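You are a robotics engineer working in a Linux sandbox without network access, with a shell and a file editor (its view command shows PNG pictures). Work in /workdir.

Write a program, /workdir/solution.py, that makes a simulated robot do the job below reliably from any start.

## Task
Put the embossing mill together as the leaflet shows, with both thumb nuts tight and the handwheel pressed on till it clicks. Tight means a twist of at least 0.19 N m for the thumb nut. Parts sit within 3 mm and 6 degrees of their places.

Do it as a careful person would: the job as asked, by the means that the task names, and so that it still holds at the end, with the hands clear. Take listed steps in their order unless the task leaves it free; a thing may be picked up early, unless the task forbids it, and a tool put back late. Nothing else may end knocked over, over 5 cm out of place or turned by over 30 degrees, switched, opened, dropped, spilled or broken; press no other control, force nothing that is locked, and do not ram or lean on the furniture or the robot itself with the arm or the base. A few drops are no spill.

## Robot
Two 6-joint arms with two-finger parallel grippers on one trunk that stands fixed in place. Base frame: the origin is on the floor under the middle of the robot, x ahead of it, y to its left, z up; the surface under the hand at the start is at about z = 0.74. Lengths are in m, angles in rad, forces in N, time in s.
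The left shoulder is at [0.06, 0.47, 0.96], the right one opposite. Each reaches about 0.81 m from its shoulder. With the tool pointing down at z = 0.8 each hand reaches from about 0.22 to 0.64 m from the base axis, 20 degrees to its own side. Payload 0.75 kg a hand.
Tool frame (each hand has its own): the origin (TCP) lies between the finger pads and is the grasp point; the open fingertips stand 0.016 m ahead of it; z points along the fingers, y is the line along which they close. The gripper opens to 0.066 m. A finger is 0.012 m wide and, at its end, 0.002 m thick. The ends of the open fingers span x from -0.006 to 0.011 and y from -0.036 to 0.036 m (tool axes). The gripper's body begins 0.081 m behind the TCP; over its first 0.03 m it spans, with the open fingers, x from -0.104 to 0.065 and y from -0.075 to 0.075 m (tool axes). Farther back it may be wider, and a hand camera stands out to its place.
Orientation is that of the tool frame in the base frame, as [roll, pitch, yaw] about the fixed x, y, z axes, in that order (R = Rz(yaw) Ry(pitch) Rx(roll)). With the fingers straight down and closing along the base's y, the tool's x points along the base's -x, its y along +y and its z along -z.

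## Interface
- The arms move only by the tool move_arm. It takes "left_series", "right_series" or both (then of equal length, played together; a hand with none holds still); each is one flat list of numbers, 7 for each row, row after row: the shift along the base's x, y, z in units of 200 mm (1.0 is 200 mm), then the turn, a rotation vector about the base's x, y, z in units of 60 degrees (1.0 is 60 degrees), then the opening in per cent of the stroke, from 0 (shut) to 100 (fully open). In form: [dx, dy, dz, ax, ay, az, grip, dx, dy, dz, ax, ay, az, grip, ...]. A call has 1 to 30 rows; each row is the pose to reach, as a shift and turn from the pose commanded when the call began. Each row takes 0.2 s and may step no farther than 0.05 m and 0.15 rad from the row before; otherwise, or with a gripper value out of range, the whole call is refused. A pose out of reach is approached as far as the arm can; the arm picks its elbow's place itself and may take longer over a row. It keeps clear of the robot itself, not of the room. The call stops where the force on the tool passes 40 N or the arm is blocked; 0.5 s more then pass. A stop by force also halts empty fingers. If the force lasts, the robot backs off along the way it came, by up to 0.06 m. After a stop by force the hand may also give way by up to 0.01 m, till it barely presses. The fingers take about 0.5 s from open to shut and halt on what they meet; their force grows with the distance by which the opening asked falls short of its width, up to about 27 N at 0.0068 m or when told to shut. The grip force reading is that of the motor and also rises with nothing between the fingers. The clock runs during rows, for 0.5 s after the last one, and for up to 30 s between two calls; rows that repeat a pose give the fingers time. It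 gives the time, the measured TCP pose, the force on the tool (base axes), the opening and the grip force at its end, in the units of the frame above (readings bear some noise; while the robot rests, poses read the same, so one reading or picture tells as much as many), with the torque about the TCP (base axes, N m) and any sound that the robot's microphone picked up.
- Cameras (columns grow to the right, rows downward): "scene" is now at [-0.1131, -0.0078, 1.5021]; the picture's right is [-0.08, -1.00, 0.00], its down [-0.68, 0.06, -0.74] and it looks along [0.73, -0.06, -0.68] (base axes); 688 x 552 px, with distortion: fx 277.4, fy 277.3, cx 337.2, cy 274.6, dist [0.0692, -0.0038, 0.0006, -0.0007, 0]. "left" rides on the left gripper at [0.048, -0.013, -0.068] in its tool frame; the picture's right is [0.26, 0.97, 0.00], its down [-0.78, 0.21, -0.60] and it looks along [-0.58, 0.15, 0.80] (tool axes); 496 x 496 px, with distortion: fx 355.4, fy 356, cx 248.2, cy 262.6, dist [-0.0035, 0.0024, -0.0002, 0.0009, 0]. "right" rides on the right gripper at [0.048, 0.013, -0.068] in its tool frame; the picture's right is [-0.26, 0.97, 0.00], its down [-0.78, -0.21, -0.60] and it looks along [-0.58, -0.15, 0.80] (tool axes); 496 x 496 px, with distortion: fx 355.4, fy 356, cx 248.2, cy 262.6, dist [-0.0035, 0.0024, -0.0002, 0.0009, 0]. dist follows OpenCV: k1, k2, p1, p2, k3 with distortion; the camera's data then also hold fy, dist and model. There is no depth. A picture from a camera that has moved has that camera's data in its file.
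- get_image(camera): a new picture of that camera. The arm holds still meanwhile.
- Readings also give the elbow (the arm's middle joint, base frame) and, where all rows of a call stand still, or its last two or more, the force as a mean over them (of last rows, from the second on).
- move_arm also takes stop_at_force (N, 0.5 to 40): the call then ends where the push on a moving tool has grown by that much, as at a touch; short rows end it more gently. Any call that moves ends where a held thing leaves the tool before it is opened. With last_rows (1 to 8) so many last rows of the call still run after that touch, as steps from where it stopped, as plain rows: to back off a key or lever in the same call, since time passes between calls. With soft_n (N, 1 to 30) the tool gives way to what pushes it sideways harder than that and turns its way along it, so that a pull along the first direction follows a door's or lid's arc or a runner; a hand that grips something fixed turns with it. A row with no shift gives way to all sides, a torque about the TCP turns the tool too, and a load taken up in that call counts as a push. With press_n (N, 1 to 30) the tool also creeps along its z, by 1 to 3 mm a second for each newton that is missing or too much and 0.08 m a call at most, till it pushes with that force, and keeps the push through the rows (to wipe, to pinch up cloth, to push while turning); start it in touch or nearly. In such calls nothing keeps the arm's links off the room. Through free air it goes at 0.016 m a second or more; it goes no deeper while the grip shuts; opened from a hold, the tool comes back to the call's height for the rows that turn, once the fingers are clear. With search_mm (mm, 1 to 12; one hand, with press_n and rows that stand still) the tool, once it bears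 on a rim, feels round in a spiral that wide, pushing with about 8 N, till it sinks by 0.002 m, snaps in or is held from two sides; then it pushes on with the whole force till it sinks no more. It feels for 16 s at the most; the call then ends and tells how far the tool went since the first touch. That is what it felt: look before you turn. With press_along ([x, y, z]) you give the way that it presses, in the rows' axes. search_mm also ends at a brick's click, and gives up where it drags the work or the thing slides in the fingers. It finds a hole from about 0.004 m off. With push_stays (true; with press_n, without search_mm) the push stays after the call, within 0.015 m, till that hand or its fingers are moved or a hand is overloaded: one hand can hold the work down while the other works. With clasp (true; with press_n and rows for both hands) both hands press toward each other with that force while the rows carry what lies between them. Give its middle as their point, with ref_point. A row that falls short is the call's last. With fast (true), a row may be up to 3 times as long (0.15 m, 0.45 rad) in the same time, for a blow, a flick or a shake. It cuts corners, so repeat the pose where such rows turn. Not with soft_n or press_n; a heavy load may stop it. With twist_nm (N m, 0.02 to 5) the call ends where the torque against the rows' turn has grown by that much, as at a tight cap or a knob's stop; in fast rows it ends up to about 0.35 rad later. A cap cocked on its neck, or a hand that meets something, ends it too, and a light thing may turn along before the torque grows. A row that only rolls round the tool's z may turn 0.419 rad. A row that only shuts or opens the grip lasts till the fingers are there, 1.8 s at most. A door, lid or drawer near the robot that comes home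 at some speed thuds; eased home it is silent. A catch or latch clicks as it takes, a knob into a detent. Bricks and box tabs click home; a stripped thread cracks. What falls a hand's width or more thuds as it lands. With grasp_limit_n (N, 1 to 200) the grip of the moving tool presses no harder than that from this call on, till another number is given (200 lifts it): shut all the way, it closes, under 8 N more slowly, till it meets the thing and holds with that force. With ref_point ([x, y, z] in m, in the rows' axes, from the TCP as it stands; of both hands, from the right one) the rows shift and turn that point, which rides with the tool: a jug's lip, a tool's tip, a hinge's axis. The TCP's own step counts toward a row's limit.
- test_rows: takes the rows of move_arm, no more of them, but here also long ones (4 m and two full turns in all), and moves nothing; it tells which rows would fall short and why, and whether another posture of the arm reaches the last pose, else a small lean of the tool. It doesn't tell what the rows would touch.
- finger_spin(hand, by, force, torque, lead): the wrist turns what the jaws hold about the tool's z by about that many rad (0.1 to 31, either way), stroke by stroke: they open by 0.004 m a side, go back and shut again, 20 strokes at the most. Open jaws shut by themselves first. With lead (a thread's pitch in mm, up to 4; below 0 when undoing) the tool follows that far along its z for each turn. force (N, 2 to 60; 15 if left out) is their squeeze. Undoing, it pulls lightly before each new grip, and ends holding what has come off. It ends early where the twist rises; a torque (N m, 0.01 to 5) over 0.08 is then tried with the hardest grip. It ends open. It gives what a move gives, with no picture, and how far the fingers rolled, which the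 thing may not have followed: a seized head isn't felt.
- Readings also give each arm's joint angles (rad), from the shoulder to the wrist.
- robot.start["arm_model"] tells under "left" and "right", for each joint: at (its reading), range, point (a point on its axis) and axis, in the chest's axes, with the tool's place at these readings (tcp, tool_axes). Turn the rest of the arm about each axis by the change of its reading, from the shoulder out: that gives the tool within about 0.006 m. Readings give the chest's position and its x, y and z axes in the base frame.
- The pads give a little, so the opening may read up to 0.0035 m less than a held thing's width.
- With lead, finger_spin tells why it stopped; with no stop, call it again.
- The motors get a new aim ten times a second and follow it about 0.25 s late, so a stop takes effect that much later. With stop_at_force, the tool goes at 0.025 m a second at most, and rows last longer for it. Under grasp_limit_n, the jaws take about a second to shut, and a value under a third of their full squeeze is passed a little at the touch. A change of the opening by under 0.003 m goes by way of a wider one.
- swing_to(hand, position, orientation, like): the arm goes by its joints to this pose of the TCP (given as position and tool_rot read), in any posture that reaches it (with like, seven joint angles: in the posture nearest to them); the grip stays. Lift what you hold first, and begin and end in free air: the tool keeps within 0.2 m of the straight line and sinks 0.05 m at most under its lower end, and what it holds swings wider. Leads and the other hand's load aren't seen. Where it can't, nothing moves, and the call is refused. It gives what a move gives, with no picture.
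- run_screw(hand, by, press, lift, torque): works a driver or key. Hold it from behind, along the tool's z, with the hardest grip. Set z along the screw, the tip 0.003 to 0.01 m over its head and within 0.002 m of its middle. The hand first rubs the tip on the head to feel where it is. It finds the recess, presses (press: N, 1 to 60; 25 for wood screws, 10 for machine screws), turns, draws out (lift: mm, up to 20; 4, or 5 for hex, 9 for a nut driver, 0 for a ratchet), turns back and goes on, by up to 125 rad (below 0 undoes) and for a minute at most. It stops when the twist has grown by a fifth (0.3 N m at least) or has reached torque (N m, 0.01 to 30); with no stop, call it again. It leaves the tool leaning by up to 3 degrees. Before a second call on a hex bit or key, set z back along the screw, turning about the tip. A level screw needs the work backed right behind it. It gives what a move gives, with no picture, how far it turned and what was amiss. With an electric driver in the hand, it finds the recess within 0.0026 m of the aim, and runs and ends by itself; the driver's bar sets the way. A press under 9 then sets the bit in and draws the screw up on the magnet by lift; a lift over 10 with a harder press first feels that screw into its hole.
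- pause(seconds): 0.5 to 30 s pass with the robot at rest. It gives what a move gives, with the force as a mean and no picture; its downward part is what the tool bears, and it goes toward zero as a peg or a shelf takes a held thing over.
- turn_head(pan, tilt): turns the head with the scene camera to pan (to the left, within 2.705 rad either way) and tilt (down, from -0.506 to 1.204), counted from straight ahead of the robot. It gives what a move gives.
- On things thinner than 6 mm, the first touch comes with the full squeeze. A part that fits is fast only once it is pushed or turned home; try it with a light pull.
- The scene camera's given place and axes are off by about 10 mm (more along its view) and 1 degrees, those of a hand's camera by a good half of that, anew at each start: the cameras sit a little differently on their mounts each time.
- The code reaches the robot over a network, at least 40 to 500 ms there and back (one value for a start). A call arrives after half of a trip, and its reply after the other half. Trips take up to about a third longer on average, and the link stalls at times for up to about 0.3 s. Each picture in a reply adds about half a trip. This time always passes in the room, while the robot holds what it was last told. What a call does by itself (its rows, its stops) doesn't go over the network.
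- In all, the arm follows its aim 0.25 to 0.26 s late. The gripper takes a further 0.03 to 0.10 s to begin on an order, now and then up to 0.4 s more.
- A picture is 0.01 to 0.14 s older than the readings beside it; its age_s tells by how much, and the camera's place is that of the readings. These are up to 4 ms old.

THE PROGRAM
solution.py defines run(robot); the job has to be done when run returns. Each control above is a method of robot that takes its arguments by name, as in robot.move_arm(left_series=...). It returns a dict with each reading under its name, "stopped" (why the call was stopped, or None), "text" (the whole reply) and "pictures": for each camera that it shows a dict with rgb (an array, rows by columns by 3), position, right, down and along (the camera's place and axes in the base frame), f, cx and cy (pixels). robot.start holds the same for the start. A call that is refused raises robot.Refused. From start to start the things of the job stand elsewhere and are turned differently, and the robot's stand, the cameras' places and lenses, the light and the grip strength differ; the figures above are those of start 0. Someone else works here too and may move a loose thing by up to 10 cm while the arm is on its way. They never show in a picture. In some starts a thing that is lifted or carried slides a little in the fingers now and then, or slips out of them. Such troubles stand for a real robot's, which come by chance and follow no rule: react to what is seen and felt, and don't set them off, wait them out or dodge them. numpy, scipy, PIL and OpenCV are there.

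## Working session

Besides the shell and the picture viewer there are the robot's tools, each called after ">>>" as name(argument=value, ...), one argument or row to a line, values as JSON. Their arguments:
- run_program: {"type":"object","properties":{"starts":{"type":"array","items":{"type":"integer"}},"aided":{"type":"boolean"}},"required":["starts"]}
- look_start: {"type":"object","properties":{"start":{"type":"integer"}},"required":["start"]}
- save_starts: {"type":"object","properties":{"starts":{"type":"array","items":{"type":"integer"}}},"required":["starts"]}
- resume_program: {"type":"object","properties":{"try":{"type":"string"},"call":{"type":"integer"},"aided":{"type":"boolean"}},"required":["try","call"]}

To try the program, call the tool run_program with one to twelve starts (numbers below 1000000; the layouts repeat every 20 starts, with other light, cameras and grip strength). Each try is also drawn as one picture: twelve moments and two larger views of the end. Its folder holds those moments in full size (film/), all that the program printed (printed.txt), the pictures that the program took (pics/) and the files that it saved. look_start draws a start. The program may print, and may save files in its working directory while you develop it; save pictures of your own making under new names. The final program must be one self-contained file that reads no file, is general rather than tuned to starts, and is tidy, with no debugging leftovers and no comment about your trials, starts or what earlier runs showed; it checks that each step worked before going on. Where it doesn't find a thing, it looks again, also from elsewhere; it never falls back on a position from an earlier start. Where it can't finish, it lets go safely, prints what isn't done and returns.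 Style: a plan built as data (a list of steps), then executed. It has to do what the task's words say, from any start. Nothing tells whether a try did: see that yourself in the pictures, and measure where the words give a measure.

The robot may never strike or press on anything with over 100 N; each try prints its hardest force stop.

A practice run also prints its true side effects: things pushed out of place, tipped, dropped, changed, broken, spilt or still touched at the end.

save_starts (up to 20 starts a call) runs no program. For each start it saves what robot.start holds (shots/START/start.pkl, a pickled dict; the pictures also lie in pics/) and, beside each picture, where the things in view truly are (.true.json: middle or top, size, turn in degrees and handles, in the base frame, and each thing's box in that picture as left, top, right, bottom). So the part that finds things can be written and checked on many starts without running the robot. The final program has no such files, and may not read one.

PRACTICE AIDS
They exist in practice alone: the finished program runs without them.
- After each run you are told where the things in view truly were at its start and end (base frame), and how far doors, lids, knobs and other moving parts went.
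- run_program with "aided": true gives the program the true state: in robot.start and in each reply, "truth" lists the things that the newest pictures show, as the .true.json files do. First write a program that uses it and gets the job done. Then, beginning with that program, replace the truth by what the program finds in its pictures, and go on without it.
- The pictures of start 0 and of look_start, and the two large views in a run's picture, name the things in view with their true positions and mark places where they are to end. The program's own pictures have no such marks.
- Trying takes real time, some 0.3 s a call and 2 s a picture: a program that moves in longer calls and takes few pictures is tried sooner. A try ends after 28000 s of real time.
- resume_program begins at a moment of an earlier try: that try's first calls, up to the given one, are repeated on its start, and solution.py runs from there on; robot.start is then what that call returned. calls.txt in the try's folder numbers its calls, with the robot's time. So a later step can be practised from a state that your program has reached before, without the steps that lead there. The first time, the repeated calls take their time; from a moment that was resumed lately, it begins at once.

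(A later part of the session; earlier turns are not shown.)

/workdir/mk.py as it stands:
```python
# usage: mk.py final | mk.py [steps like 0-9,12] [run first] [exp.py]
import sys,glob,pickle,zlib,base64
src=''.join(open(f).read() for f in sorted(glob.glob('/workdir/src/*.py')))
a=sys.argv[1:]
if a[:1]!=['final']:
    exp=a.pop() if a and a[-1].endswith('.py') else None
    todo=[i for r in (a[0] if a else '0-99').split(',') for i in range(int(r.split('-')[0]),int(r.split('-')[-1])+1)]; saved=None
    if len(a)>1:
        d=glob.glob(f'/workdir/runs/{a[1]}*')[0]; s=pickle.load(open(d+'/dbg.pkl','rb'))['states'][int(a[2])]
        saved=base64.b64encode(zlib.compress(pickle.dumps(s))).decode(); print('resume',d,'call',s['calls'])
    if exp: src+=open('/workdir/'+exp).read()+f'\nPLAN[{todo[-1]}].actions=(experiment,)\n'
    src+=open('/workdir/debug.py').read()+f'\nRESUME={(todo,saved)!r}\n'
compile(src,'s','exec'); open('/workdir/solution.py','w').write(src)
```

```bash
cd /workdir && cat src/h_job.py src/j_plan.py debug.py
```

```text
# ---------------------------------------------------------------- seeing where things are

WORKPLACE = shift(325, -10, TABLE) @ turn(EZ, -70)      # where both hands reach all of the frame from above
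AHEAD, BESIDE = (560, -60), [(580, -310), (600, 200)]   # the first looks: at the middle of the bench, and to its sides
GRID = [(x, y) for x in (300, 470, 640) for y in range(-430, 430, 170)]
ROLLS = (0, 70, -70)
FRAME_SEEN = 0.46                                       # the least score of a true sighting
NEW_STAND = 1 / np.r_[14, 14, np.inf, np.inf, np.inf, 0.07]     # a frame seen this far off has been moved


def levelled(T):
    """The frame's pose as it stands on the table."""
    return shift(*apply(T, FRAME.middle)[:2], TABLE) @ turn(EZ, heading(T))


def around(point):
    """Points to look at all over the bench, the nearest first."""
    return sorted(GRID, key=lambda other: np.linalg.norm(np.subtract(other, point[:2])))


class Bench:
    """The arms, and what they have seen of the frame and the parts."""

    def __init__(self, robot, parts):
        self.robot, self.due = robot, Counter(parts)    # how many parts of each kind have yet to be put in
        self.arms = [Arm(robot, 'right'), Arm(robot, 'left')]
        self.busy = list(self.arms)         # the arms that are not at their resting places
        self.frame, self.loose = None, []
        self.seats = []                     # (kind, pose in the frame) of the parts put in
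        self.sightings = []                 # (arm, joints, camera pose in the frame, number of the frame's stand)
        self.stands = []
        self.built = FRAME                  # the frame with those parts in it
        self.hints, self.sweeps = [], 0     # places near which parts went astray; how often the bench was searched
        self.insertion = None               # the part that is being put in

    @property
    def mill(self):
        return [self.frame] + [Thing(kind, self.frame.pose @ seat) for kind, seat in self.seats]

    def besides(self, thing=None):
        return [other for other in self.loose + self.mill if other is not thing]

    def add(self, kind, seat):
        self.seats.append((kind, seat))
        self.due[kind] -= 1
        self.built = replace(FRAME, shape=FRAME.shape.carrying([(kind.shape, seat) for kind, seat in self.seats]))

    def rest(self, arm):
        side = np.sign(SHOULDERS[arm.side][1])
        arm.travel(shift(290, 330 * side, 970) @ turn(EZ, -30 * side) @ DOWN)
        if arm in self.busy:
            self.busy.remove(arm)

    def use(self, arm):
        """Gives the bench to one arm."""
        for other in list(self.busy):
            if other is not arm:
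                self.rest(other)
        self.busy = [arm]

    def look(self, arm, point, distance, roll=0.0, lean=0.0):
        T = view(arm, np.asarray(point, float), distance, roll, lean)
        if T is None:
            return None
        self.use(arm)
        arm.travel(T)
        return arm.picture()

    def by_nearness(self, point):
        return sorted(self.arms, key=lambda arm: np.linalg.norm(SHOULDERS[arm.side][:2] - point[:2]))

    def glance(self, point, distance, roll=0.0):
        """A picture of a point by whichever hand can take one, or None."""
        pictures = (self.look(arm, point, distance + more, roll)
                    for arm in self.by_nearness(point) for more in (0, 40, 90))
        return next(filter(None, pictures), None)

    # -- calibration

    def calibrate_camera(self, arm):
        """Finds the camera's true place on the hand from the fingers' outlines, and the table's colour."""
        self.rest(arm)
        cov = spread(7, 0.35)
        for width in (STROKE, 42, 54, STROKE):
            arm.open(width)
            picture, fingers = arm.picture(), finger_shape(round(arm.width, 1))
            picture.fingers, T = [], arm.tool
            for _ in range(5):
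                found = fit(picture, fingers, T, carried(cov, picture.eye, T[:3, 3]), keep=8)
                T = found.pose
                if found.score > 0.65:
                    break
            if found.score > 0.6:
                arm.mount = inv(T) @ picture.camera
                cov = carried(found.cov, T[:3, 3], picture.eye) + spread(0.25, 0.02)
                if arm.white is not None:
                    return arm.open()
                side = np.sign(SHOULDERS[arm.side][1])
                bare = picture.project(np.array([(x, side * y, TABLE) for x in range(250, 430, 6)
                                                 for y in range(120, 390, 6)], float))
                colours = picture.sample(picture.smooth, bare[picture.inside(bare)][None])[0]
                colours = colours[colours[:, 1] > 0.7 * np.percentile(colours[:, 1], 80)]
                unclipped = colours[colours.max(1) < 248]
                arm.white = np.median(unclipped if len(unclipped) > 20 else colours, 0)
        raise Trouble(f'the {arm.side} camera does not show the fingers clearly')

    def adjust(self):
        """The joint offsets of both arms, and the frame's stands, that best explain all sightings."""
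        def misses(x):
            out = [x[:12] / 0.04]
            for arm, joints, camera, stand in self.sightings:
                a, (sx, sy, yaw) = 6 * self.arms.index(arm), x[12:].reshape(-1, 3)[stand]
                seen = shift(sx, sy, TABLE) @ turn(EZ, yaw) @ camera @ inv(arm.mount)
                out.append(difference(seen, forward(arm.side, joints + x[a:a + 6])) / ([1.2] * 3 + [0.005] * 3))
            return np.concatenate(out)
        start = np.concatenate([arm.offsets for arm in self.arms] + self.stands)
        x = least_squares(misses, start, loss='soft_l1', f_scale=2, x_scale='jac').x
        self.arms[0].offsets, self.arms[1].offsets = x[:6], x[6:12]
        self.stands = list(x[12:].reshape(-1, 3))
        self.frame.pose = shift(*self.stands[-1][:2], TABLE) @ turn(EZ, self.stands[-1][2])

    def sight(self, arm, picture):
        """Adds a sighting of the frame; if it is not where it was, it has a new stand."""
        known, shape, found = any(a is arm for a, *_ in self.sightings), self.built.shape, None
        for mm, degrees in ((0, 0), (25, 15)) if known else ():
            T = self.frame.pose
            cov = carried(spread(5, 1.2), arm.tool[:3, 3], T[:3, 3]) + spread((mm, mm, 0), (0, 0, degrees))
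            found = fit(picture, shape, T, cov, keep=8)
            if found.score > FRAME_SEEN:
                break
        if not found or found.score <= FRAME_SEEN:
            found = next(iter(find(picture, self.built, 1.5 if known else 4)), None)
            if not found or found.score <= FRAME_SEEN:
                return False
            facing = EX if self.frame is None else self.frame.pose[:3, 1]
            T = max((found.pose @ twin for twin in HALF_TURN), key=lambda U: U[:3, 1] @ facing)
            found = fit(picture, shape, T, carried(spread(1, 0.5), picture.eye, T[:3, 3]))
        if self.frame is None or known and np.linalg.norm(difference(found.pose, self.frame.pose) * NEW_STAND) > 1:
            self.frame = Thing(FRAME, levelled(found.pose))
            self.new_stand()
        self.sightings.append((arm, arm.joints, inv(found.pose) @ picture.camera, len(self.stands) - 1))
        self.adjust()
        return True

    def new_stand(self):
        self.stands.append(np.r_[self.frame.pose[:2, 3], heading(self.frame.pose)])

    def search_frame(self):
        """Looks where the frame was, and then over the whole bench, until it is seen."""
        first = self.frame.pose[:2, 3] if self.frame else AHEAD
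        if self.frame:
            self.new_stand()
        for point in [first] + around(first):
            for arm in sorted(self.by_nearness(point), key=lambda arm: bool(arm.held)):
                picture = self.look(arm, (*point, TABLE + 40), 350)
                if picture and self.sight(arm, picture):
                    return
        raise Trouble('the mill frame is not to be seen')

    def measure_frame(self, rolls):
        """Looks at the frame from several sides with each hand, which also calibrates the arms."""
        for arm in sorted(self.arms, key=lambda a: a not in self.busy):
            seen = 0
            for roll in [*rolls, 30, -30, 110, -110]:
                if seen < len(rolls):
                    picture = self.look(arm, self.frame.middle, 290, roll, 10 * (roll == 0))
                    seen += bool(picture and self.sight(arm, picture))
            if not seen:
                raise Trouble(f'the {arm.side} camera does not show the mill frame')

    # -- close looks

    def see_frame(self, arm, picture, seat=None, kind=None):
        """The frame's pose as this picture shows it, close to the hand."""
        others = [(arm.held.kind.shape, arm.tool @ arm.hold)] if arm.held else []
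        others += [(kind.shape, self.frame.pose @ seat)] if kind else []
        T, best = self.frame.pose, None
        for mm, degrees in ((2, 1), (6, 3), (15, 8)):
            cov = carried(spread(2, 0.5), arm.tool[:3, 3], T[:3, 3]) + spread((mm, mm, 0), (0, 0, degrees))
            found = fit(picture, self.built.shape, T, cov, others)
            best = found if best is None or found.score > best.score + 0.03 else best
            if best.score > 0.48:
                break
        if best.score < 0.33:
            raise Trouble('the mill frame is not where it was')
        self.frame.pose = levelled(best.pose)
        return best.pose

    def see_hold(self, arm, picture, frame=None):
        """Renews the pose of the held part in the hand; it may have slid in the fingers."""
        kind, tool = arm.held.kind, arm.tool
        others = [] if frame is None else [(self.built.shape, frame)]
        pivot, best = np.array([PAD, 0, 12]), None
        for swing, mm, degrees in ((0, 0.6, 1), (0, 2.5, 5), (0, 6, 14), *[(a, 4, 12) for a in (30, -30, 60, -60)]):
            T = tool @ about(pivot, EY, swing) @ arm.hold
            cov = carried(spread((mm, 0.4, mm), (1.2, degrees, 1.2), tool), apply(tool, pivot), T[:3, 3])
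            found = fit(picture, kind.shape, T, cov, others)
            best = found if best is None or found.score > best.score + 0.05 else best
            if mm > 1 and best.score > 0.48:
                break
        if best.score < 0.35:
            raise Trouble(f'the {kind.name} is not to be seen in the hand')
        arm.hold = inv(tool) @ kind.nearest(best.pose, tool @ arm.hold)

    def see_part(self, arm, picture, thing, mm):
        """Renews the pose of a lying part; False if it is not there."""
        kind, others, best = thing.kind, [t.body for t in self.besides(thing)], None
        for scale, tilt in ((1, 0.7), (2.5, 0.7), (1.5, 6)):
            cov = spread(mm * scale, (tilt, tilt, 1.2 * mm * scale))
            found = fit(picture, kind.shape, thing.pose, carried(cov, thing.middle, thing.pose[:3, 3]), others)
            best = found if best is None or found.score > best.score + 0.05 else best
            if best.score > (0.52 if scale == 1 else 0.45):
                break
        if best.score > 0.42:
            best = best if thing.examined else right_way_round(picture, kind, best, others)
            thing.pose = kind.nearest(best.pose, thing.pose)
        return best.score > 0.42

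    # -- surveys

    def examine(self, thing):
        """Looks at a part from three sides, and tries all the ways in which it may lie; False if it is not there."""
        kind, middle = thing.kind, thing.middle
        pictures = [picture for roll in (0, 90, -90) if (picture := self.glance(middle, 230, roll))]
        guesses = [shift(*middle) @ way @ shift(*-kind.middle) for way in kind.lying]
        found = fit_all(pictures, kind, guesses, [other.body for other in self.besides(thing)])
        thing.pose, thing.examined = found.pose, True
        return found.score > 0.46

    def is_new(self, thing):
        return not any(other.kind is thing.kind and np.linalg.norm(other.middle - thing.middle) < 18
                       or other.kind.shape.depth(apply(inv(other.pose), thing.middle[None]))[0] > -2
                       for other in self.besides(self.frame))

    def note(self, picture, kind):
        """Enters the parts of a kind that a picture shows; once one has gone astray, they may lie any way."""
        for found in find(picture, kind, 5 if self.hints else 0.8, [thing.body for thing in self.besides()]):
            thing = Thing(kind, found.pose)
            whole = picture.inside(picture.project(apply(found.pose, np.concatenate(kind.body)))).all()
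            plain = not self.hints and found.score > 0.45 and found.pose[2, 2] > 0.99
            if whole and self.lacks(kind) and self.is_new(thing):
                if plain or self.examine(thing) and self.is_new(thing):
                    self.loose.append(thing)

    def lacks(self, kind):
        return sum(thing.kind is kind for thing in self.loose) < self.due[kind]

    def forget(self, things):
        """Drops what is known of these parts, but for where to look for them first."""
        self.loose = [thing for thing in self.loose if thing not in things]
        self.hints = [thing.middle for thing in things] + self.hints

    def survey(self, kinds, points):
        """Looks at the points from three sides, and then over the whole bench, till all parts of the kinds are known."""
        views = [(point, roll) for roll in ROLLS for point in points]
        for point, roll in views + [(point, ROLLS[self.sweeps % 3]) for point in around(points[0])]:
            if not any(map(self.lacks, kinds)):
                return
            if picture := self.glance(np.r_[point[:2], TABLE + 20], 310, roll):
                for kind in filter(self.lacks, kinds):
                    self.note(picture, kind)
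        self.sweeps += 1


# ---------------------------------------------------------------- the plan

@dataclass
class Step:
    title: str
    actions: tuple
    kind: Kind = None
    seat: np.ndarray = None     # the part's pose in the frame
    contacts: tuple = ()        # (distance from the seat where the part meets a guide, how well it has to be in line)
    way: np.ndarray = field(default_factory=lambda: EZ)


SET_IN = (put_in, check_seat)
SCREW_ON = (start_nut, change_hands, run_nut_down, tighten_nut, check_seat)
PRESS_ON = (slide_on, press_home, check_seat)
SIDES = {'far from the handwheel': -HOUSING, 'by the handwheel': HOUSING}
PLAN = [
    Step('find the frame and the parts', (prepare,)),
    Step('slide the frame within reach of both hands', (bring_frame,)),
    Step('rubber roller', SET_IN, RUBBER_ROLLER, shift(z=40), ((61, 1.5), (8, 0.7))),
    *[Step(f'bearing {side}', SET_IN, BEARING, shift(x, 0, 45), ((51, 0.7),)) for side, x in SIDES.items()],
    Step('brass roller', SET_IN, BRASS_ROLLER, shift(z=72), ((29, 1.5), (7, 0.7))),
    *[Step(f'pressure block {side}', SET_IN, BLOCK, shift(x, 0, 72), ((24, 0.7),)) for side, x in SIDES.items()],
    *[Step(f'clamp bar {side}', SET_IN, BAR, shift(x, 0, POST_TOP), ((20, 0.6),)) for side, x in SIDES.items()],
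    *[Step(f'thumb nut {side}', SCREW_ON, NUT, shift(x, POST, 104), ((13, 0.6),)) for side, x in SIDES.items()],
    *[Step(f'feed table {side}', SET_IN, FEED_TABLE, shift(0, y, 48), ((6, 0.7),))
      for side, y in (('by the studs', PILLAR[1]), ('by the dowels', -PILLAR[1]))],
    Step('handwheel', PRESS_ON, WHEEL, shift(68, 0, 72), ((16, 0.7),), EX),
]
ATTEMPTS = 8


def clear(bench, arm):
    """Gets a hand into free air, and notes whether it still holds its part."""
    if arm.held and arm.width < arm.gripped - 4:
        bench.hints.insert(0, arm.tool[:2, 3])
        arm.held = None
    if not arm.held and arm.opening == 0:
        arm.open(arm.width + 8)
    arm.anchor()
    if not arm.held:
        arm.open()


def recover(bench, afresh):
    """Frees the arms and looks at the frame again; to begin afresh, a held part is put down and looked at anew."""
    for arm in list(bench.busy):
        arm.mishaps.append(arm.tool)
        clear(bench, arm)
        if afresh and (thing := arm.held):
            put_aside(bench, arm)
            bench.forget([thing])
    if bench.frame:
        bench.search_frame()


def carry_out(bench, step):
    """Goes through a step's actions; one that fails is tried anew."""
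    done = 0
    for attempt in range(ATTEMPTS):
        try:
            if attempt:
                recover(bench, afresh=attempt % 2 == 0)
            while done < len(step.actions):
                step.actions[done](bench, step)
                done += 1
            return True
        except Exception as trouble:
            print(f'{step.title}: {trouble}')
            done *= not isinstance(trouble, Lost)
    return False


def withdraw(bench):
    """Sets down what a hand still holds, and takes both hands out of the way."""
    for arm in list(bench.busy):
        for _ in range(2):
            try:
                clear(bench, arm)
                if arm.held:
                    put_aside(bench, arm)
                bench.rest(arm)
                break
            except Exception as trouble:
                print(f'withdrawing the {arm.side} hand: {trouble}')


def run(robot):
    bench, steps = Bench(robot, [step.kind for step in PLAN if step.kind]), list(PLAN)
    while steps and carry_out(bench, steps[0]):
        steps.pop(0)
    withdraw(bench)
    print('Not done: ' + '; '.join(step.title for step in steps) if steps else 'The mill is put together.')


# ======== development appendix
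import pickle, time, traceback, base64, zlib
np.set_printoptions(precision=2, suppress=True, linewidth=200)
KINDS = [FRAME, RUBBER_ROLLER, BRASS_ROLLER, BEARING, BLOCK, BAR, NUT, FEED_TABLE, WHEEL]
DBG = dict(log=[], calls=0, pics=[], fits=[], states={}, t0=time.time())
import builtins
_log = open('log.txt', 'w')
def print(*a):
    builtins.print(*a, file=_log, flush=True)
    e = __import__('sys').exc_info()[1]
    if e and not isinstance(e, Trouble) and not str(a[0]).startswith(('Trace', ' ')): builtins.print(traceback.format_exc()[-500:])
    if not str(a[0]).startswith((' ', '===')): builtins.print(' '.join(map(str, a))[:150] if not str(a[0]).startswith('Trace') else a[0], f'[c{DBG["calls"]}]')
def _name(shape): return next((k.name for k in KINDS if k.shape is shape), 'fingers' if FINGER in shape.stuff else 'mill frame')
def _deg(t): return t * np.r_[1, 1, 1, [57.3] * 3]
class Spy:
    def __init__(s, r): s._r = r; s.start = r.start; s.Refused = r.Refused
    def __getattr__(s, name):
        def f(**kw):
            out = getattr(s._r, name)(**kw); DBG['calls'] += 1
            extra = [l for l in out['text'].split('\n') if not l.startswith(('t:', 'left_', 'right_', 'chest', 'head', 'left j', 'right j'))]
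            extra = [l for l in extra if not l.startswith('stop')]
            if name != 'get_image' and (extra or out.get('stopped')): print('   reply', name, extra, out.get('stopped'))
            return out
        return f
_picture = Arm.picture
def picture(self):
    p = _picture(self); p.number = len(DBG['pics'])
    DBG['pics'].append(dict(side=self.side, camera=p.camera, tool=self.tool, width=self.width, white=self.white, call=DBG['calls'], joints=self.joints,
        data=dict(f=p.focal[0], fy=p.focal[1], cx=p.centre[0], cy=p.centre[1], dist=p.dist), png=cv2.imencode('.png', p.rgb)[1]))
    print(f'  P{p.number} {self.side} call {DBG["calls"]} tool {self.tool[:3,3]} w {self.width:.1f}')
    return p
Arm.picture = picture
_fit = fit
def fit(picture, shape, prior, cov, others=(), keep=5):
    f = _fit(picture, shape, prior, cov, others, keep)
    DBG['fits'].append(dict(pic=picture.number, name=_name(shape), prior=prior, cov=cov, others=[(_name(s), T) for s, T in others], pose=f.pose, score=f.score))
    if traceback.extract_stack()[-2].name not in ('find', 'right_way_round', 'fit_all'):
        print(f'    fit {_name(shape)} {f.score:.2f} e{f.evidence:.0f} d{_deg(difference(f.pose, prior))} sd{_deg(np.sqrt(np.diag(f.cov)))}')
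    return f
_follow = Arm.follow
def follow(self, path, stride=28.0, free=True):
    _follow(self, path, stride, free)
    print(f'      mv{"" if free else " contact"} {self.side[0]} c{DBG["calls"]} err {_deg(difference(self.tool, self.at(path[-1])))} F {self.reply[self.side + "_contact_force"]} w {self.width:.1f}')
Arm.follow = follow
def wrap(cls, name, after):
    old = getattr(cls, name)
    def f(self, *a, **k):
        r = old(self, *a, **k); after(self, *a); return r
    setattr(cls, name, f)
wrap(Insertion, 'look', lambda s: print(f'   => along {s.offset:.2f} ({s.misfit[0].max():.1f}) aside {s.misfit[1]:.2f} off {_deg(difference(inv(s.frame) @ s.arm.tool @ s.arm.hold, s.seat))}'))
wrap(Arm, 'answered', lambda s, *a: DBG['log'].append((DBG['calls'], s.side, s.joints, s.command, s.reply[s.side + '_contact_force'], s.reply[s.side + '_wrist_torque'], s.held and s.held.kind.name)))
wrap(Arm, 'push', lambda s, v: print(f'      push {v} c{DBG["calls"]} tool {s.tool[:3,3]} F {s.reply[s.side + "_contact_force"]}'))
wrap(Insertion, 'push', lambda s, *a: print(f'      push    at {(inv(s.frame @ s.step.seat) @ s.arm.tool @ s.arm.hold)[:3,3]}'))
_feel = Insertion.feel_in
def feel_in(s, *a):
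    c = DBG['calls']; r = _feel(s, *a); print(f'   feel_in {a} {r} in {DBG["calls"] - c} steps, F {s.arm.force}'); return r
Insertion.feel_in = feel_in
wrap(Bench, 'adjust', lambda s: print('   offsets', s.arms[0].offsets * 1000, s.arms[1].offsets * 1000, s.stands[-1]))
_survey, _examine = Bench.survey, Bench.examine
def survey(s, kinds, *a):
    c = DBG['calls']; _survey(s, kinds, *a)
    if DBG['calls'] > c: print('   loose', DBG['calls'] - c, 'calls', [(t.kind.name, *np.round(t.middle).astype(int).tolist(), round(heading(t.pose))) for t in s.loose if t.kind in kinds])
def examine(s, t):
    r = _examine(s, t); print(f'   examine {t.kind.name} {r} at {t.middle} up {t.pose[2, :3]}'); return r
Bench.survey, Bench.examine = survey, examine
_fit_all = fit_all
def fit_all(*a):
    f = _fit_all(*a); print(f'   fit_all {f.score:.2f}'); return f
wrap(Bench, 'calibrate_camera', lambda s, arm: print('   mount', _deg(difference(arm.mount, MOUNTS[arm.side])), arm.white))
wrap(Arm, 'shut', lambda s, *a: print('   shut', s.width, s.reply[s.side + '_grasp_force']))
wrap(Arm, 'roll', lambda s, *a: print(f'      roll c{DBG["calls"]} q6 {s.joints[5]:.3f} twist {s.twist:.2f} F {s.reply[s.side + "_contact_force"]} w {s.width:.1f} t {s.reply["t"]}'))
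_inspect = Insertion.inspect
def inspect(s):
    r = _inspect(s); print(f'   inspect {s.left_at:.1f} ({r:.1f}) score {DBG["fits"][-1]["score"]:.2f} frame {s.frame[:2,3]} {heading(s.frame):.1f}'); return r
Insertion.inspect = inspect
_pick = pick
def pick(bench, thing, choice):
    print(f' pick {thing.kind.name} at {thing.middle} by {choice.arm.side} cost {choice.cost:.1f} grip {choice.grip[:3,3]} leans {[round(angle(T[:3,2],-EZ)) for T in choice.tools]}')
    return _pick(bench, thing, choice)
def _state(b):
    arms = [{k: v for k, v in a.__dict__.items() if k not in ('robot', 'reply', 'held', 'force')} for a in b.arms]
    rest = {k: v for k, v in b.__dict__.items() if k not in ('robot', 'arms', 'busy', 'frame', 'loose', 'seats', 'sightings', 'built', 'insertion', 'due')}
    return dict(arms=arms, busy=[b.arms.index(a) for a in b.busy], frame=b.frame and b.frame.pose, loose=[(KINDS.index(t.kind), t.pose) for t in b.loose],
                seats=[(KINDS.index(k), T) for k, T in b.seats], sightings=[(b.arms.index(s[0]),) + s[1:] for s in b.sightings], rest=rest)
_run, _init = run, Bench.__init__
def run(robot):
    todo, saved = RESUME
    def init(b, r, parts):
        _init(b, r, parts)
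        if saved:
            s = pickle.loads(zlib.decompress(base64.b64decode(saved))); DBG['calls'] = s['calls']
            for a, d in zip(b.arms, s['arms']): a.__dict__.update(d)
            b.busy = [b.arms[i] for i in s['busy']]; b.frame = Thing(FRAME, s['frame']); b.loose = [Thing(KINDS[k], T) for k, T in s['loose']]
            [b.add(KINDS[k], T) for k, T in s['seats']]; b.sightings = [(b.arms[x[0]],) + x[1:] for x in s['sightings']]; b.__dict__.update(s['rest'])
    Bench.__init__ = init
    globals()['ATTEMPTS'] = ATTEMPTS if len(todo) > 6 else 2
    old = carry_out
    def wrapped_step(b, step):
        i = next(k for k, s in enumerate(PLAN) if s is step)
        if i not in DBG['states']: DBG['states'][i] = pickle.loads(pickle.dumps(dict(_state(b), calls=DBG['calls'])))
        if i not in todo: return True
        print(f'=== step {i} {step.title}: call {DBG["calls"]}, t {b.arms[0].reply["t"]}, {time.time() - DBG["t0"]:.0f} s real, {time.process_time():.0f} s cpu')
        ok = old(b, step)
        if ok: DBG['states'][i + 1] = pickle.loads(pickle.dumps(dict(_state(b), calls=DBG['calls'])))
        return ok
    globals()['carry_out'] = wrapped_step
    try:
        _run(Spy(robot))
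    except Exception:
        print('Trace' + traceback.format_exc()[-900:])
    pickle.dump(DBG, open('dbg.pkl', 'wb'))
    print(f'END {DBG["calls"]} calls, {len(DBG["pics"])} pictures, {time.time() - DBG["t0"]:.0f} s real, {time.process_time():.0f} s cpu')
```

```bash
cd /workdir && sed -n 1,270p src/i_skills.py
```

```text
# ---------------------------------------------------------------- handling

FRICTION_RADIUS = 113.0     # how far from its middle the frame bears on the table
SEATED = 2.9                # a part that is seen this near its seat, and goes no farther, is home
DETOUR = 5.0                # what it costs to set a part down and grip it anew
STAGES = [(330, -230), (340, 190), (290, -300), (300, 270), (390, -170), (390, 130), (480, -40)]


def source_site(bench, thing):
    return Site(thing.pose, bench.besides(thing), floor=thing.kind.foot(thing.pose), play=4)


def table_site(bench, thing, spot, lying=SAME):
    """A site on the table.  The part may face any way, but its top must not point away from the arm."""
    outward = unit(spot - SHOULDERS[bench.by_nearness(spot)[0].side][:2])
    yaws = [inv(lying) @ T for yaw in range(0, 360, 30) if (T := turn(EZ, yaw) @ lying)[:2, 2] @ outward < 0.35]
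    return Site(shift(*spot, TABLE - thing.kind.foot(lying)) @ lying, bench.besides(thing), play=4, twins=yaws)


def free_spots(bench, thing):
    """Places on the table where there is room for a part, and where nothing has gone wrong."""
    mishaps = [T[:3, 3] for arm in bench.arms for T in arm.mishaps]
    for spot in STAGES:
        site = table_site(bench, thing, spot)
        if (all(np.linalg.norm(point - site.pose[:3, 3]) > 35 for point in mishaps)
                and all(gap(thing.kind.shape, site.pose @ yaw, site.things) >= 10 for yaw in site.twins[::2])):
            yield spot


def pick(bench, thing, choice):
    """Grips a lying part, steering by two looks at it, and lifts it; False if it does not lie as planned."""
    arm, kind, site = choice.arm, thing.kind, source_site(bench, thing)
    bench.use(arm)
    arm.open()
    planned, hold = thing.pose, inv(choice.tools[0]) @ thing.pose
    arm.travel(withdrawn(choice.tools[0], site, 60))
    for distance, mm in ((24, 4.0), (12, 1.5)):
        if not bench.see_part(arm, arm.picture(), thing, mm):
            bench.forget([thing])
            arm.mishaps.append(choice.tools[0])
            return False
        off = difference(thing.pose, planned)
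        if np.linalg.norm(off[:3]) > 12 or np.linalg.norm(off[3:]) > 0.2:
            return False
        tool = thing.pose @ inv(hold)
        if distance == 12:
            arm.open(choice.width + 2 * site.play + 1)
        arm.move(withdrawn(tool, site, distance), stride=12)
    arm.settle(withdrawn(tool, site, 10), 0.9, tool[:3, 2], tries=3)
    arm.move(withdrawn(tool, site, 1), stride=4)
    arm.settle(tool, 0.9, np.zeros(3), tries=2)
    arm.shut()
    if abs(arm.width - choice.width) > 4:
        bench.forget([thing])
        raise Trouble(f'the fingers shut to {arm.width:.1f} mm on the {kind.name}')
    arm.held, arm.hold = thing, nudged(hold, difference(inv(arm.tool) @ thing.pose, hold) * [1, 0, 1, 0, 1, 0])
    bench.loose.remove(thing)
    arm.move(shift(z=15) @ arm.tool, stride=6)
    arm.follow([arm.solve(arm.raised(arm.tool))])
    bench.see_hold(arm, arm.picture())
    return True


def let_go(arm, play, way, distance):
    """Opens the fingers a little and draws the hand back."""
    arm.relax()
    arm.held = None
    arm.open(arm.width + 2 * play + 1)
    arm.move(shift(*distance * way) @ arm.tool, stride=8)


def put_aside(bench, arm, near=None):
    """Sets the held part down on a free spot, as nearly upright as the hand can lay it."""
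    thing, kind, grip = arm.held, arm.held.kind, inv(arm.hold)
    near = arm.tool if near is None else near
    spots = sorted(free_spots(bench, thing), key=lambda spot: np.linalg.norm(spot - near[:2, 3]))
    sites = (replace(table_site(bench, thing, spot, laying(kind, grip)[1]), floor=TABLE - 20) for spot in spots)
    choice = next(filter(None, (choose([arm], kind, [site], [(grip, arm.width, 0)]) for site in sites)), None)
    if choice is None:
        raise Trouble(f'there is no room to set the {kind.name} down')
    tool = shift(z=TABLE - arm.lowest(choice.tools[0], arm.width)) @ choice.tools[0]
    bench.use(arm)
    arm.travel(shift(z=25) @ tool)
    arm.settle(shift(z=8) @ tool, 1.0, tries=3)
    arm.move(shift(z=-4) @ tool, stride=3, free=False)
    lying = kind.nearest(arm.tool @ arm.hold, turn(EZ, heading(arm.tool @ arm.hold)))
    thing.pose = shift(z=TABLE - kind.foot(lying)) @ lying
    bench.loose.append(thing)
    let_go(arm, 6, -tool[:3, 2], 35)
    if angle(lying[:3, 2], EZ) > 6:
        bench.forget([thing])


def as_held(arm, site):
    """The choice of bringing the held part to a site just as it sits in the fingers, or None."""
    return choose([arm], arm.held.kind, [replace(site, play=0, room=-0.5, twins=None)], [(inv(arm.hold), arm.width, 0)])


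def fetch(bench, step):
    """Gets the step's part into a hand that can put it in, by way of a free spot on the table if need be."""
    kind = step.kind
    for arm in bench.arms:
        if arm.held:
            if choice := as_held(arm, target_site(bench, step)):
                bench.use(arm)
                return choice
            put_aside(bench, arm)
    for _ in range(8):
        bench.survey([kind], bench.hints[:2] or BESIDE)
        things = [thing for thing in bench.loose if thing.kind is kind]
        if not things:
            raise Trouble(f'the {kind.name} is not to be seen')
        route = best_route(bench, things, target_site(bench, step))
        if route is None:
            bench.forget(things)
            bring_frame(bench, step)
            raise Trouble(f'no grip gets the {kind.name} from where it lies to its place')
        thing, choice, direct = route
        if pick(bench, thing, choice):
            if direct:
                return choice
            put_aside(bench, choice.arm, choice.tools[1])
    raise Trouble(f'the {kind.name} could not be picked up')


def best_route(bench, things, target):
    """Which of the things to take, with which grip, and whether that grip also serves at the target."""
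    kind = things[0].kind
    things = [thing for thing in things if gap(kind.shape, thing.pose, [bench.frame]) < 3] or things
    routes = [(choice.cost, thing, choice, True) for thing in things
              if (choice := choose(bench.arms, kind, [source_site(bench, thing), target]))]
    if min((route[0] for route in routes), default=np.inf) > DETOUR:
        routes += [(DETOUR + cost, thing, choice, False) for thing in things
                   for cost, choice in stagings(bench, thing, target)]
    return min(routes, key=lambda route: route[0])[1:] if routes else None


def stagings(bench, thing, target):
    """Grips, with their costs, that take the part to a handier spot, and turn it upright or part of the way there."""
    kind, source = thing.kind, source_site(bench, thing)
    grips = [grip for grip in (*kind.grips, *kind.turning) if choose(bench.arms, kind, [source], [grip])]
    for rank, spot in enumerate(free_spots(bench, thing)):
        onward = choose(bench.arms, kind, [table_site(bench, thing, spot), target])
        for grip in grips if onward else ():
            cost, lying = laying(kind, grip[0])
            if choice := choose(bench.arms, kind, [source, table_site(bench, thing, spot, lying)], [grip]):
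                yield choice.cost + cost + onward.cost + 2 * (rank // 2), choice


def misfit(kind, T, goal, way):
    """How far the ends of a part stand off the goal along the way, and by how much at most they are off that line."""
    points = kind.middle + np.array([[1], [-1]]) * 0.42 * np.ptp(kind.corners, axis=0) * np.eye(3)[:, None]
    off = (apply(T, points) - apply(goal, points)).reshape(-1, 3)
    along = off @ way
    return along, np.linalg.norm(off - along[:, None] * way, axis=1).max()


class Insertion:
    """Steers a held part along a straight way to its seat in the frame."""

    def __init__(self, bench, choice, step, left_at=None):
        self.bench, self.arm, self.step, self.kind = bench, choice.arm, step, step.kind
        self.frame = bench.frame.pose
        self.seat = self.kind.nearest(step.seat, inv(self.frame) @ choice.tools[-1] @ self.arm.hold)
        self.left_at = left_at      # how far from its seat the part was let go

    @property
    def way(self):
        return self.frame[:3, :3] @ self.step.way

    @property
    def misfit(self):
        return misfit(self.kind, self.arm.tool @ self.arm.hold, self.frame @ self.seat, self.way)

    @property
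    def offset(self):
        return self.misfit[0].mean()

    def tool(self, offset):
        """The tool's pose with the part that far from its seat."""
        return shift(*offset * self.way) @ self.frame @ self.seat @ inv(self.arm.hold)

    def look(self):
        picture = self.arm.picture()
        self.frame = self.bench.see_frame(self.arm, picture)
        self.bench.see_hold(self.arm, picture, self.frame)

    def approach(self):
        self.arm.travel(self.tool(self.step.contacts[0][0] + 18))
        self.look()

    def align(self, offset, tolerance):
        """Brings the part in line at that distance from its seat, and checks it in a picture."""
        if not as_held(self.arm, target_site(self.bench, self.step)):
            raise Trouble(f'the {self.kind.name} has slid too far in the fingers')
        for attempt in range(3):
            self.arm.settle(self.tool(offset), 0.75 * tolerance, self.way, tries=6)
            self.look()
            if self.misfit[1] < tolerance * (1.4 + 0.5 * attempt) and abs(self.offset - offset) < 3:
                return

    def push(self, distance, gain=0.7, most=1.0, aim=np.zeros(3)):
        """Pushes the part on along its way, and toward its line or a point beside it."""
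        aside = (self.frame @ self.seat - self.arm.tool @ self.arm.hold)[:3, 3] + aim
        aside -= self.way * (aside @ self.way)
        self.arm.push(gain * aside / max(1, gain * np.linalg.norm(aside) / most) - distance * self.way)

    def feel_in(self, contact, press):
        """Advances the part in small steps; while it stands on a rim, it is slid round its line under a light push."""
        stood = 0
        for _ in range(26):
            if self.offset < max(contact - 4.5, 3):
                return True
            load = self.arm.force @ self.way
            advance = 2.0 if self.offset > contact + 2 else np.clip(0.6 * (press - load), -1.5, 2)
            stood += advance < 1.2
            radius = np.clip(0.2 * (stood - 3), 0, 1.8) * (self.offset > contact - 2)
            self.push(advance + 0.8 * (self.offset < contact - 2), most=1.4 if stood else 1.0,
                      aim=radius * rotation(0.7 * stood * self.way) @ self.frame[:3, 1])
        return False

    def sink(self, depth, patience):
        """Advances the part in its guides till it is that far from its seat, or goes no farther."""
        self.arm.move(self.tool(depth), stride=3.5, free=False)
        pressed = 0
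        while self.offset > depth and pressed < patience:
            before = self.offset
            self.push(1.8, most=1.5)
            pressed = pressed + 1 if before - self.offset < 0.5 else 0

    def back_off(self, contact):
        self.arm.move(self.tool(contact + 10), stride=6, free=False)
        self.look()

    def enter(self, contact, tolerance):
        """Gets the part past the place where it first meets its guides."""
        for press in (7, 8, 10, 12):
            self.align(contact + 6, tolerance)
            if self.feel_in(contact, press):
                return
            self.back_off(contact)
        raise Trouble(f'the {self.kind.name} does not go in')

    def home(self):
        self.sink(-2.5, patience=2)
        self.look()
        return self.offset < SEATED - 0.5 or self.misfit[0].max() < SEATED

    def hand_over(self):
        """From now on the frame bears the part, and the hand must not lift it out."""
        self.left_at, self.arm.held = self.offset, None

    def release(self, play=3):
        """Leaves the part where it is, and draws the hand back to where its camera shows all of it."""
        if self.arm.held:
            self.hand_over()
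        if self.arm.opening == 0:
            let_go(self.arm, play, self.way, min(self.step.contacts[0][0], 30) + 15)
            self.arm.open()

    def inspect(self):
        """Looks at the part that was let go, and gives how far its farther end is from the seat."""
        bench, arm, kind = self.bench, self.arm, self.kind
        self.frame = bench.frame.pose
        if np.linalg.norm((self.tool(30) - arm.tool)[:3, 3]) > 45:
            bench.use(arm)
            arm.travel(self.tool(35))
        picture, seat = arm.picture(), shift(*self.left_at * self.step.way) @ self.seat
        self.frame = bench.see_frame(arm, picture, seat, kind)
        goal, best = self.frame @ self.seat, None
```

```bash
cd /workdir && sed -n 270,520p src/i_skills.py; cat e22.py
```

```text
        goal, best = self.frame @ self.seat, None
        for mm, degrees in ((1.5, 1.5), (4, 6)):
            found = fit(picture, kind.shape, self.frame @ seat, spread(mm, degrees), [(bench.built.shape, self.frame)])
            best = found if best is None or found.score > best.score + 0.05 else best
            if best.score > 0.45:
                break
        along, aside = misfit(kind, kind.nearest(best.pose, goal), goal, self.way)
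        if best.score < 0.3 or aside > 3.5:
            bench.hints.insert(0, goal[:2, 3])
            raise Lost(f'the {kind.name} is not in its place')
        self.left_at = along.mean()
        return along.max()


def target_site(bench, step):
    """A nut has to be held in line to be turned, and a bar by the end that meets its stud first."""
    F = bench.frame.pose
    return Site(F @ step.seat, bench.mill, way=F[:3, :3] @ step.way, play=3, upright=step.kind is NUT,
                twins=[SAME] if step.kind is BAR else None)


def bring_near(bench, step):
    bench.insertion = Insertion(bench, fetch(bench, step), step)
    bench.insertion.approach()
    return bench.insertion


def put_in(bench, step):
    insertion = bring_near(bench, step)
    for contact in step.contacts:
        insertion.enter(*contact)
    for _ in range(3):
        if insertion.home():
            return
        insertion.back_off(contact[0])
        insertion.enter(*contact)
    if not insertion.home():
        raise Trouble(f'the {step.kind.name} sticks {insertion.offset:.1f} mm short of its seat')


def check_seat(bench, step):
    """Lets the part go and looks at it; one that has not come to its seat is taken out again."""
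    insertion = bench.insertion
    insertion.release()
    if (high := insertion.inspect()) > SEATED:
        bench.loose.insert(0, Thing(step.kind, insertion.frame @ shift(*insertion.left_at * step.way) @ insertion.seat))
        raise Lost(f'the {step.kind.name} stands {high:.1f} mm off its seat')
    bench.add(step.kind, step.seat)


# -- the nuts

SWING = 2.75        # a stroke turns the wrist from this angle on one side to the same on the other
LIGHT = 12          # the grip for running a nut down, in N
SNUG, TIGHT = 0.15, 0.31    # wrist torques in N m; the latter allows for friction and for the reading's error


def start_nut(bench, step):
    """Sets the nut on its stud and gives it a first turn."""
    insertion = bring_near(bench, step)
    insertion.enter(*step.contacts[0])
    insertion.sink(3, patience=1)
    insertion.look()
    insertion.hand_over()
    insertion.arm.shut(LIGHT)
    insertion.arm.roll(SWING)


def change_hands(bench, step):
    """Leaves the nut to the other arm if that one is less stretched over it."""
    insertion, choice = bench.insertion, choose(bench.arms, NUT, [target_site(bench, step)])
    if choice and choice.arm is bench.by_nearness(choice.tools[0][:2, 3])[0] and choice.arm is not insertion.arm:
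        insertion.release(8)
        choice.arm.hold = inv(choice.grip)
        bench.insertion = Insertion(bench, choice, step, insertion.left_at)


def regrip_nut(insertion, angle):
    """Opens the fingers, turns the wrist back to that angle and centres it over the nut; gives the nut's height."""
    arm = insertion.arm
    if arm.opening == 0:
        arm.open(42)
        arm.push(8 * EZ)
        arm.roll(angle)
    height = insertion.inspect()
    over = arm.solve(insertion.frame @ shift(z=insertion.left_at + 21.5) @ insertion.step.seat @ DOWN)[:5]
    if abs(arm.joints[5] - angle) > 0.2:
        arm.move(shift(z=15) @ arm.at(np.r_[over, arm.joints[5]]) @ shift(-PAD))
        arm.roll(angle)
    T = arm.at(np.r_[over, angle]) @ shift(-PAD)
    arm.move(T, stride=4)
    arm.creep(T, 1.3)
    return height


def run_nut_down(bench, step):
    """Turns the nut stroke by stroke until it bears on its bar."""
    insertion, arm, heights = bench.insertion, bench.insertion.arm, []
    while len(heights) < 4 or heights[-4] - heights[-1] > 0.8:
        heights.append(regrip_nut(insertion, -SWING))
        arm.shut(LIGHT)
        arm.push(-1.5 * EZ)
        near = heights[-1] < 2.3
        for angle in np.linspace(-SWING, SWING, 12 if near else 2)[1:]:
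            arm.roll(angle)
            if near and arm.twist > SNUG:
                return
    raise Trouble(f'the thumb nut goes no farther, {heights[-1]:.1f} mm above its bar')


def tighten_nut(bench, step):
    insertion, arm = bench.insertion, bench.insertion.arm
    regrip_nut(insertion, 0)
    arm.shut()
    if abs(arm.width - 23) > 4:
        raise Trouble('the fingers missed the thumb nut')
    unloaded = arm.twist
    while arm.command[5] < SWING:
        arm.roll(arm.command[5] + (0.03 if arm.twist - unloaded > 0.08 else 0.12))
        if min(arm.twist, arm.twist - unloaded) > TIGHT:
            return insertion.release(8)
    raise Trouble('the thumb nut does not come tight')


# -- the handwheel

def slide_on(bench, step):
    """Threads the wheel onto its shaft."""
    insertion, (contact, tolerance) = bring_near(bench, step), step.contacts[0]
    for _ in range(5):
        insertion.align(contact + 4, tolerance)
        insertion.arm.settle(insertion.tool(contact + 1), 0.5, insertion.way)
        for _ in range(9):
            insertion.push(2, 0.6, 1)
            if insertion.offset < contact - 8:
                return insertion.hand_over()
        insertion.back_off(contact)
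    raise Trouble('the handwheel does not go onto its shaft')


def press_home(bench, step):
    """Presses the wheel on till it clicks; if nothing is heard, a light pull has to show that it is fast."""
    insertion, arm = bench.insertion, bench.insertion.arm
    if arm.opening:
        insertion.inspect()
        arm.move(insertion.tool(insertion.left_at), stride=6)
        arm.shut()
    clicks = arm.clicks
    for _ in range(14):
        insertion.push(3.5, 0.3, 0.5)
        if arm.clicks > clicks:
            break
    else:
        arm.move(insertion.tool(0), free=False)
        for _ in range(5):
            insertion.push(-3, 0)
            if insertion.offset > 4:
                insertion.left_at = insertion.offset
                raise Trouble('the handwheel has not clicked')
    insertion.left_at = 0.0
    insertion.release(8)


# -- the frame

def towed(T, hitch, middle):
    """The poses through which the frame slides when it is pulled by a point of its own till its middle is there."""
    path = [T]
    for _ in range(4):
        step = (middle + path[-1][:3, :3] @ hitch - apply(T, hitch)) * [1, 1, 0] / 20
        path = [T]
        for _ in range(20):
            lever = path[-1][:3, :3] @ hitch * [1, 1, 0]
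            swing = np.degrees(np.cross(lever, step)[2] / (FRICTION_RADIUS ** 2 + lever @ lever))
            path.append(shift(*step) @ path[-1] @ about(hitch, EZ, swing))
    return path


def towing(bench, middle):
    """The grip on a pillar that brings the frame there best turned, with the pads facing the pull; and its path."""
    start, ways = bench.frame.pose, []
    pull = unit(apply(inv(start), middle))
    for hitch in [np.array([sx * PILLAR[0], sy * PILLAR[1], 39]) for sx in SIGNS for sy in SIGNS]:
        path = towed(start, hitch, middle)
        grips = [(grip(hitch, side * apply(turn(EZ, askew), pull), lean, 5), 16.0, (askew / 20) ** 2 + abs(lean) / 20)
                 for askew in (0, -15, 15, -30, 30, -45, 45) for side in SIGNS for lean in range(-45, 46, 15)]
        sites = [Site(T, [Thing(kind, T @ seat) for kind, seat in [(FRAME, SAME)] + bench.seats] + bench.loose, play=4)
                 for T in (path[0], path[-1])]
        choice = choose(bench.arms, FRAME, sites, grips)
        if choice:
            ways.append((choice.cost + abs(wrapped(heading(path[-1]) - heading(WORKPLACE))) / 2, choice, path))
    if not ways:
        raise Trouble('the mill frame is out of reach')
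    return min(ways, key=lambda way: way[0])[1:]


def tow(bench, middle):
    """Slides the frame over the table by one of its pillars."""
    choice, path = towing(bench, middle)
    arm = choice.arm
    bench.use(arm)
    arm.open()
    arm.travel(path[0] @ choice.grip @ shift(z=-85))
    for distance in (35, 20):
        seen = bench.see_frame(arm, arm.picture())
        arm.move(seen @ choice.grip @ shift(z=-distance), stride=10)
        arm.open(choice.width + 9 + (distance > 20) * 20)
    arm.settle(seen @ choice.grip @ shift(z=-20), 0.9, arm.tool[:3, 2], tries=3)
    arm.move(seen @ choice.grip, stride=5)
    arm.shut()
    hold, lag = inv(path[0]) @ arm.tool, np.zeros(3)
    for i in (8, 14, 18, 20, 20, 20):
        if abs(arm.width - choice.width) > 4 or np.linalg.norm(lag) > 55:
            break
        aim = shift(*lag) @ path[i] @ hold
        arm.move(aim, stride=9, free=False)
        lag = (aim - arm.tool)[:3, 3] * [1, 1, 0]
        bench.frame.pose = levelled(arm.tool @ inv(hold))
        if np.linalg.norm((path[-1] @ hold - arm.tool)[:2, 3]) < 6:
            break
    let_go(arm, 4, -arm.tool[:3, 2], 45)
    arm.open()
    bench.search_frame()


def prepare(bench, step):
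    for arm in bench.arms:
        if arm.white is None:
            bench.calibrate_camera(arm)
    bench.search_frame()
    bench.measure_frame((0, 75, -75))
    bench.survey(list(bench.due), BESIDE)
    if missing := [kind.name for kind in bench.due if bench.lacks(kind)]:
        raise Trouble('not to be seen: ' + ', '.join(missing))


def bring_frame(bench, step):
    """Tows the frame straight out from between the boards, and then sideways to the workplace."""
    for attempt in range(6):
        off = (WORKPLACE - bench.frame.pose)[:3, 3]
        if np.abs(off).max() < 12 + 2 * attempt:
            return bench.measure_frame((0, 80))
        tow(bench, WORKPLACE[:3, 3] - off * EY * (off[0] < -50))
    raise Trouble('the mill frame does not come to the workplace')



_pick0, _carry0, _dropped = pick, carry_out, Counter()
def pick(bench, thing, choice):
    ok = _pick0(bench, thing, choice)
    rng, kind, arm = np.random.default_rng(int(thing.pose[0, 3] * 1000)), thing.kind, choice.arm
    if ok and not _dropped[kind] and rng.random() < {NUT: 0.7, BEARING: 0.6, BLOCK: 0.6, WHEEL: 0.9}.get(kind, 0.2):
        _dropped[kind] += 1
        a, b = arm.tool, arm.raised(choice.tools[-1])
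        for degrees in rng.permutation([-50, 50]).tolist() + [-35, 35, 0] if kind in (BEARING, BLOCK) else [0]:
            A, B = (arm.raised(T @ turn(EY, degrees)) for T in (a, b))
            if arm.strain(A) < np.inf: break
        arm.follow([arm.solve(A)])
        cmds = arm.commands([arm.solve(B if arm.strain(B) < np.inf else b)], 28.0)[:22]
        k = int(rng.uniform(0, 0.6) * (len(cmds) - 1)); cmds = [arm.command] + (cmds[:k + 3] if k else [arm.command] * 2)
        rows = np.array(arm.rows(cmds)).reshape(-1, 7); rows[k:, 6] = 100 * min(arm.width + 8, STROKE) / STROKE
        arm.answered(bench.robot.move_arm(**{arm.side + '_series': rows.ravel().tolist()}), cmds[-1])
        arm.send([arm.command])
        raise Trouble('INJECTED drop')
    return ok
def carry_out(bench, step):
    if not _carry0(bench, step):
        print('FAILED', step.title); withdraw(bench)
        return PLAN.index(step) > 9
    return True
Step.__eq__ = lambda a, b: a is b
def experiment(bench, step):
    for action in PRESS_ON: action(bench, step)
```

```bash
cd /workdir && cp -r src src_036 && python3 mk.py 0-14 && tail -3 solution.py | cut -c1-200 && cat lg.sh ed.py v.py
```

```text
    print(f'END {DBG["calls"]} calls, {len(DBG["pics"])} pictures, {time.time() - DBG["t0"]:.0f} s real, {time.process_time():.0f} s cpu')

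RESUME=([0, 1, 2, 3, 4, 5, 6, 7, 8, 9, 10, 11, 12, 13, 14], None)
#!/bin/bash
# lg.sh RUN [from-regex] : compact log
f=$(ls -d runs/$1* | head -1)/log.txt
grep -vE '^      mv|^    fit|^  P[0-9]|offsets|^      push|^      roll' $f | cut -c1-${2:-170}
def sub(f,a,b,n=1):
    f=path(f); s=open(f).read(); assert s.count(a)>=1,(f,a); open(f,'w').write(s.replace(a,b) if n==0 else s.replace(a,b,n))
def between(f,a,b,new):
    f=path(f); s=open(f).read(); i=s.index(a); j=s.index(b,i) if b else len(s); open(f,'w').write(s[:i]+new+s[j:])
def path(f):
    import glob
    return glob.glob(f'/workdir/src/{f}_*.py')[0] if len(f)==1 else '/workdir/'+f
# viewer: python3 v.py RUN pic[:half] ...   (draws last fits of each kind)
from dev import *
KINDS=[FRAME, RUBBER_ROLLER, BRASS_ROLLER, BEARING, BLOCK, BAR, NUT, FEED_TABLE, WHEEL]
BY={k.name:k for k in KINDS}
def dbg(run): return pickle.load(open(sorted(glob.glob(f'/workdir/runs/{run}*'))[0]+'/dbg.pkl','rb'))
def pic(D,n):
    p=D['pics'][n]; data=dict(p['data'],rgb=cv2.imdecode(p['png'],1))
    P=Picture(data,p['camera'],[(finger_shape(round(p['width'],1),0.8),p['tool'])],p['white']); P.number=n
    return P
def draw(D,n,half=248,size=496,c=None,dots=True):
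    P=pic(D,n); pts=[]; txt=f'P{n}'
    best={}
    for f in D['fits']:
        if f['pic']==n and f['name'] in BY and f['score']>best.get(f['name'],dict(score=-1))['score']: best[f['name']]=f
    for name,f in best.items():
        e=Edges(P,BY[name].shape,f['pose'],[(BY[k].shape,T) for k,T in f['others'] if k in BY])
        if len(e.points) and dots: pts.append((P.project(apply(f['pose'],e.points)),(0,255,255) if name==FRAME.name else (255,0,255)))
        txt+=f' {name.split()[-1]} {f["score"]:.2f}'
    if c is None and half<248: c=P.project(apply(D['pics'][n]['tool'],(3,0,20)))
    return zoom(P.rgb,c,half,size,0.7,pts,txt)
if __name__=='__main__':
    D=dbg(sys.argv[1]); ims=[]
    for a in sys.argv[2:]:
        dots=not a.endswith('n'); a=a.rstrip('n').split(':')
        ims.append(draw(D,int(a[0]),int(a[1]) if len(a)>1 else 248,496 if len(sys.argv)>4 else 700,dots=dots))
    mont(ims,min(3,len(ims)) if len(ims)!=4 else 2)
def restore(s):
    class R: start=pickle.load(open('/workdir/shots/0/start.pkl','rb'))
    b=Bench(R,[s.kind for s in PLAN if s.kind])
    for a, d in zip(b.arms, s['arms']): a.__dict__.update(d)
    b.busy = [b.arms[i] for i in s['busy']]; b.frame = Thing(FRAME, s['frame']); b.loose = [Thing(KINDS[k], T) for k, T in s['loose']]
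    [b.add(KINDS[k], T) for k, T in s['seats']]; b.sightings = [(b.arms[x[0]],) + x[1:] for x in s['sightings']]; b.__dict__.update(s['rest'])
    return b
```

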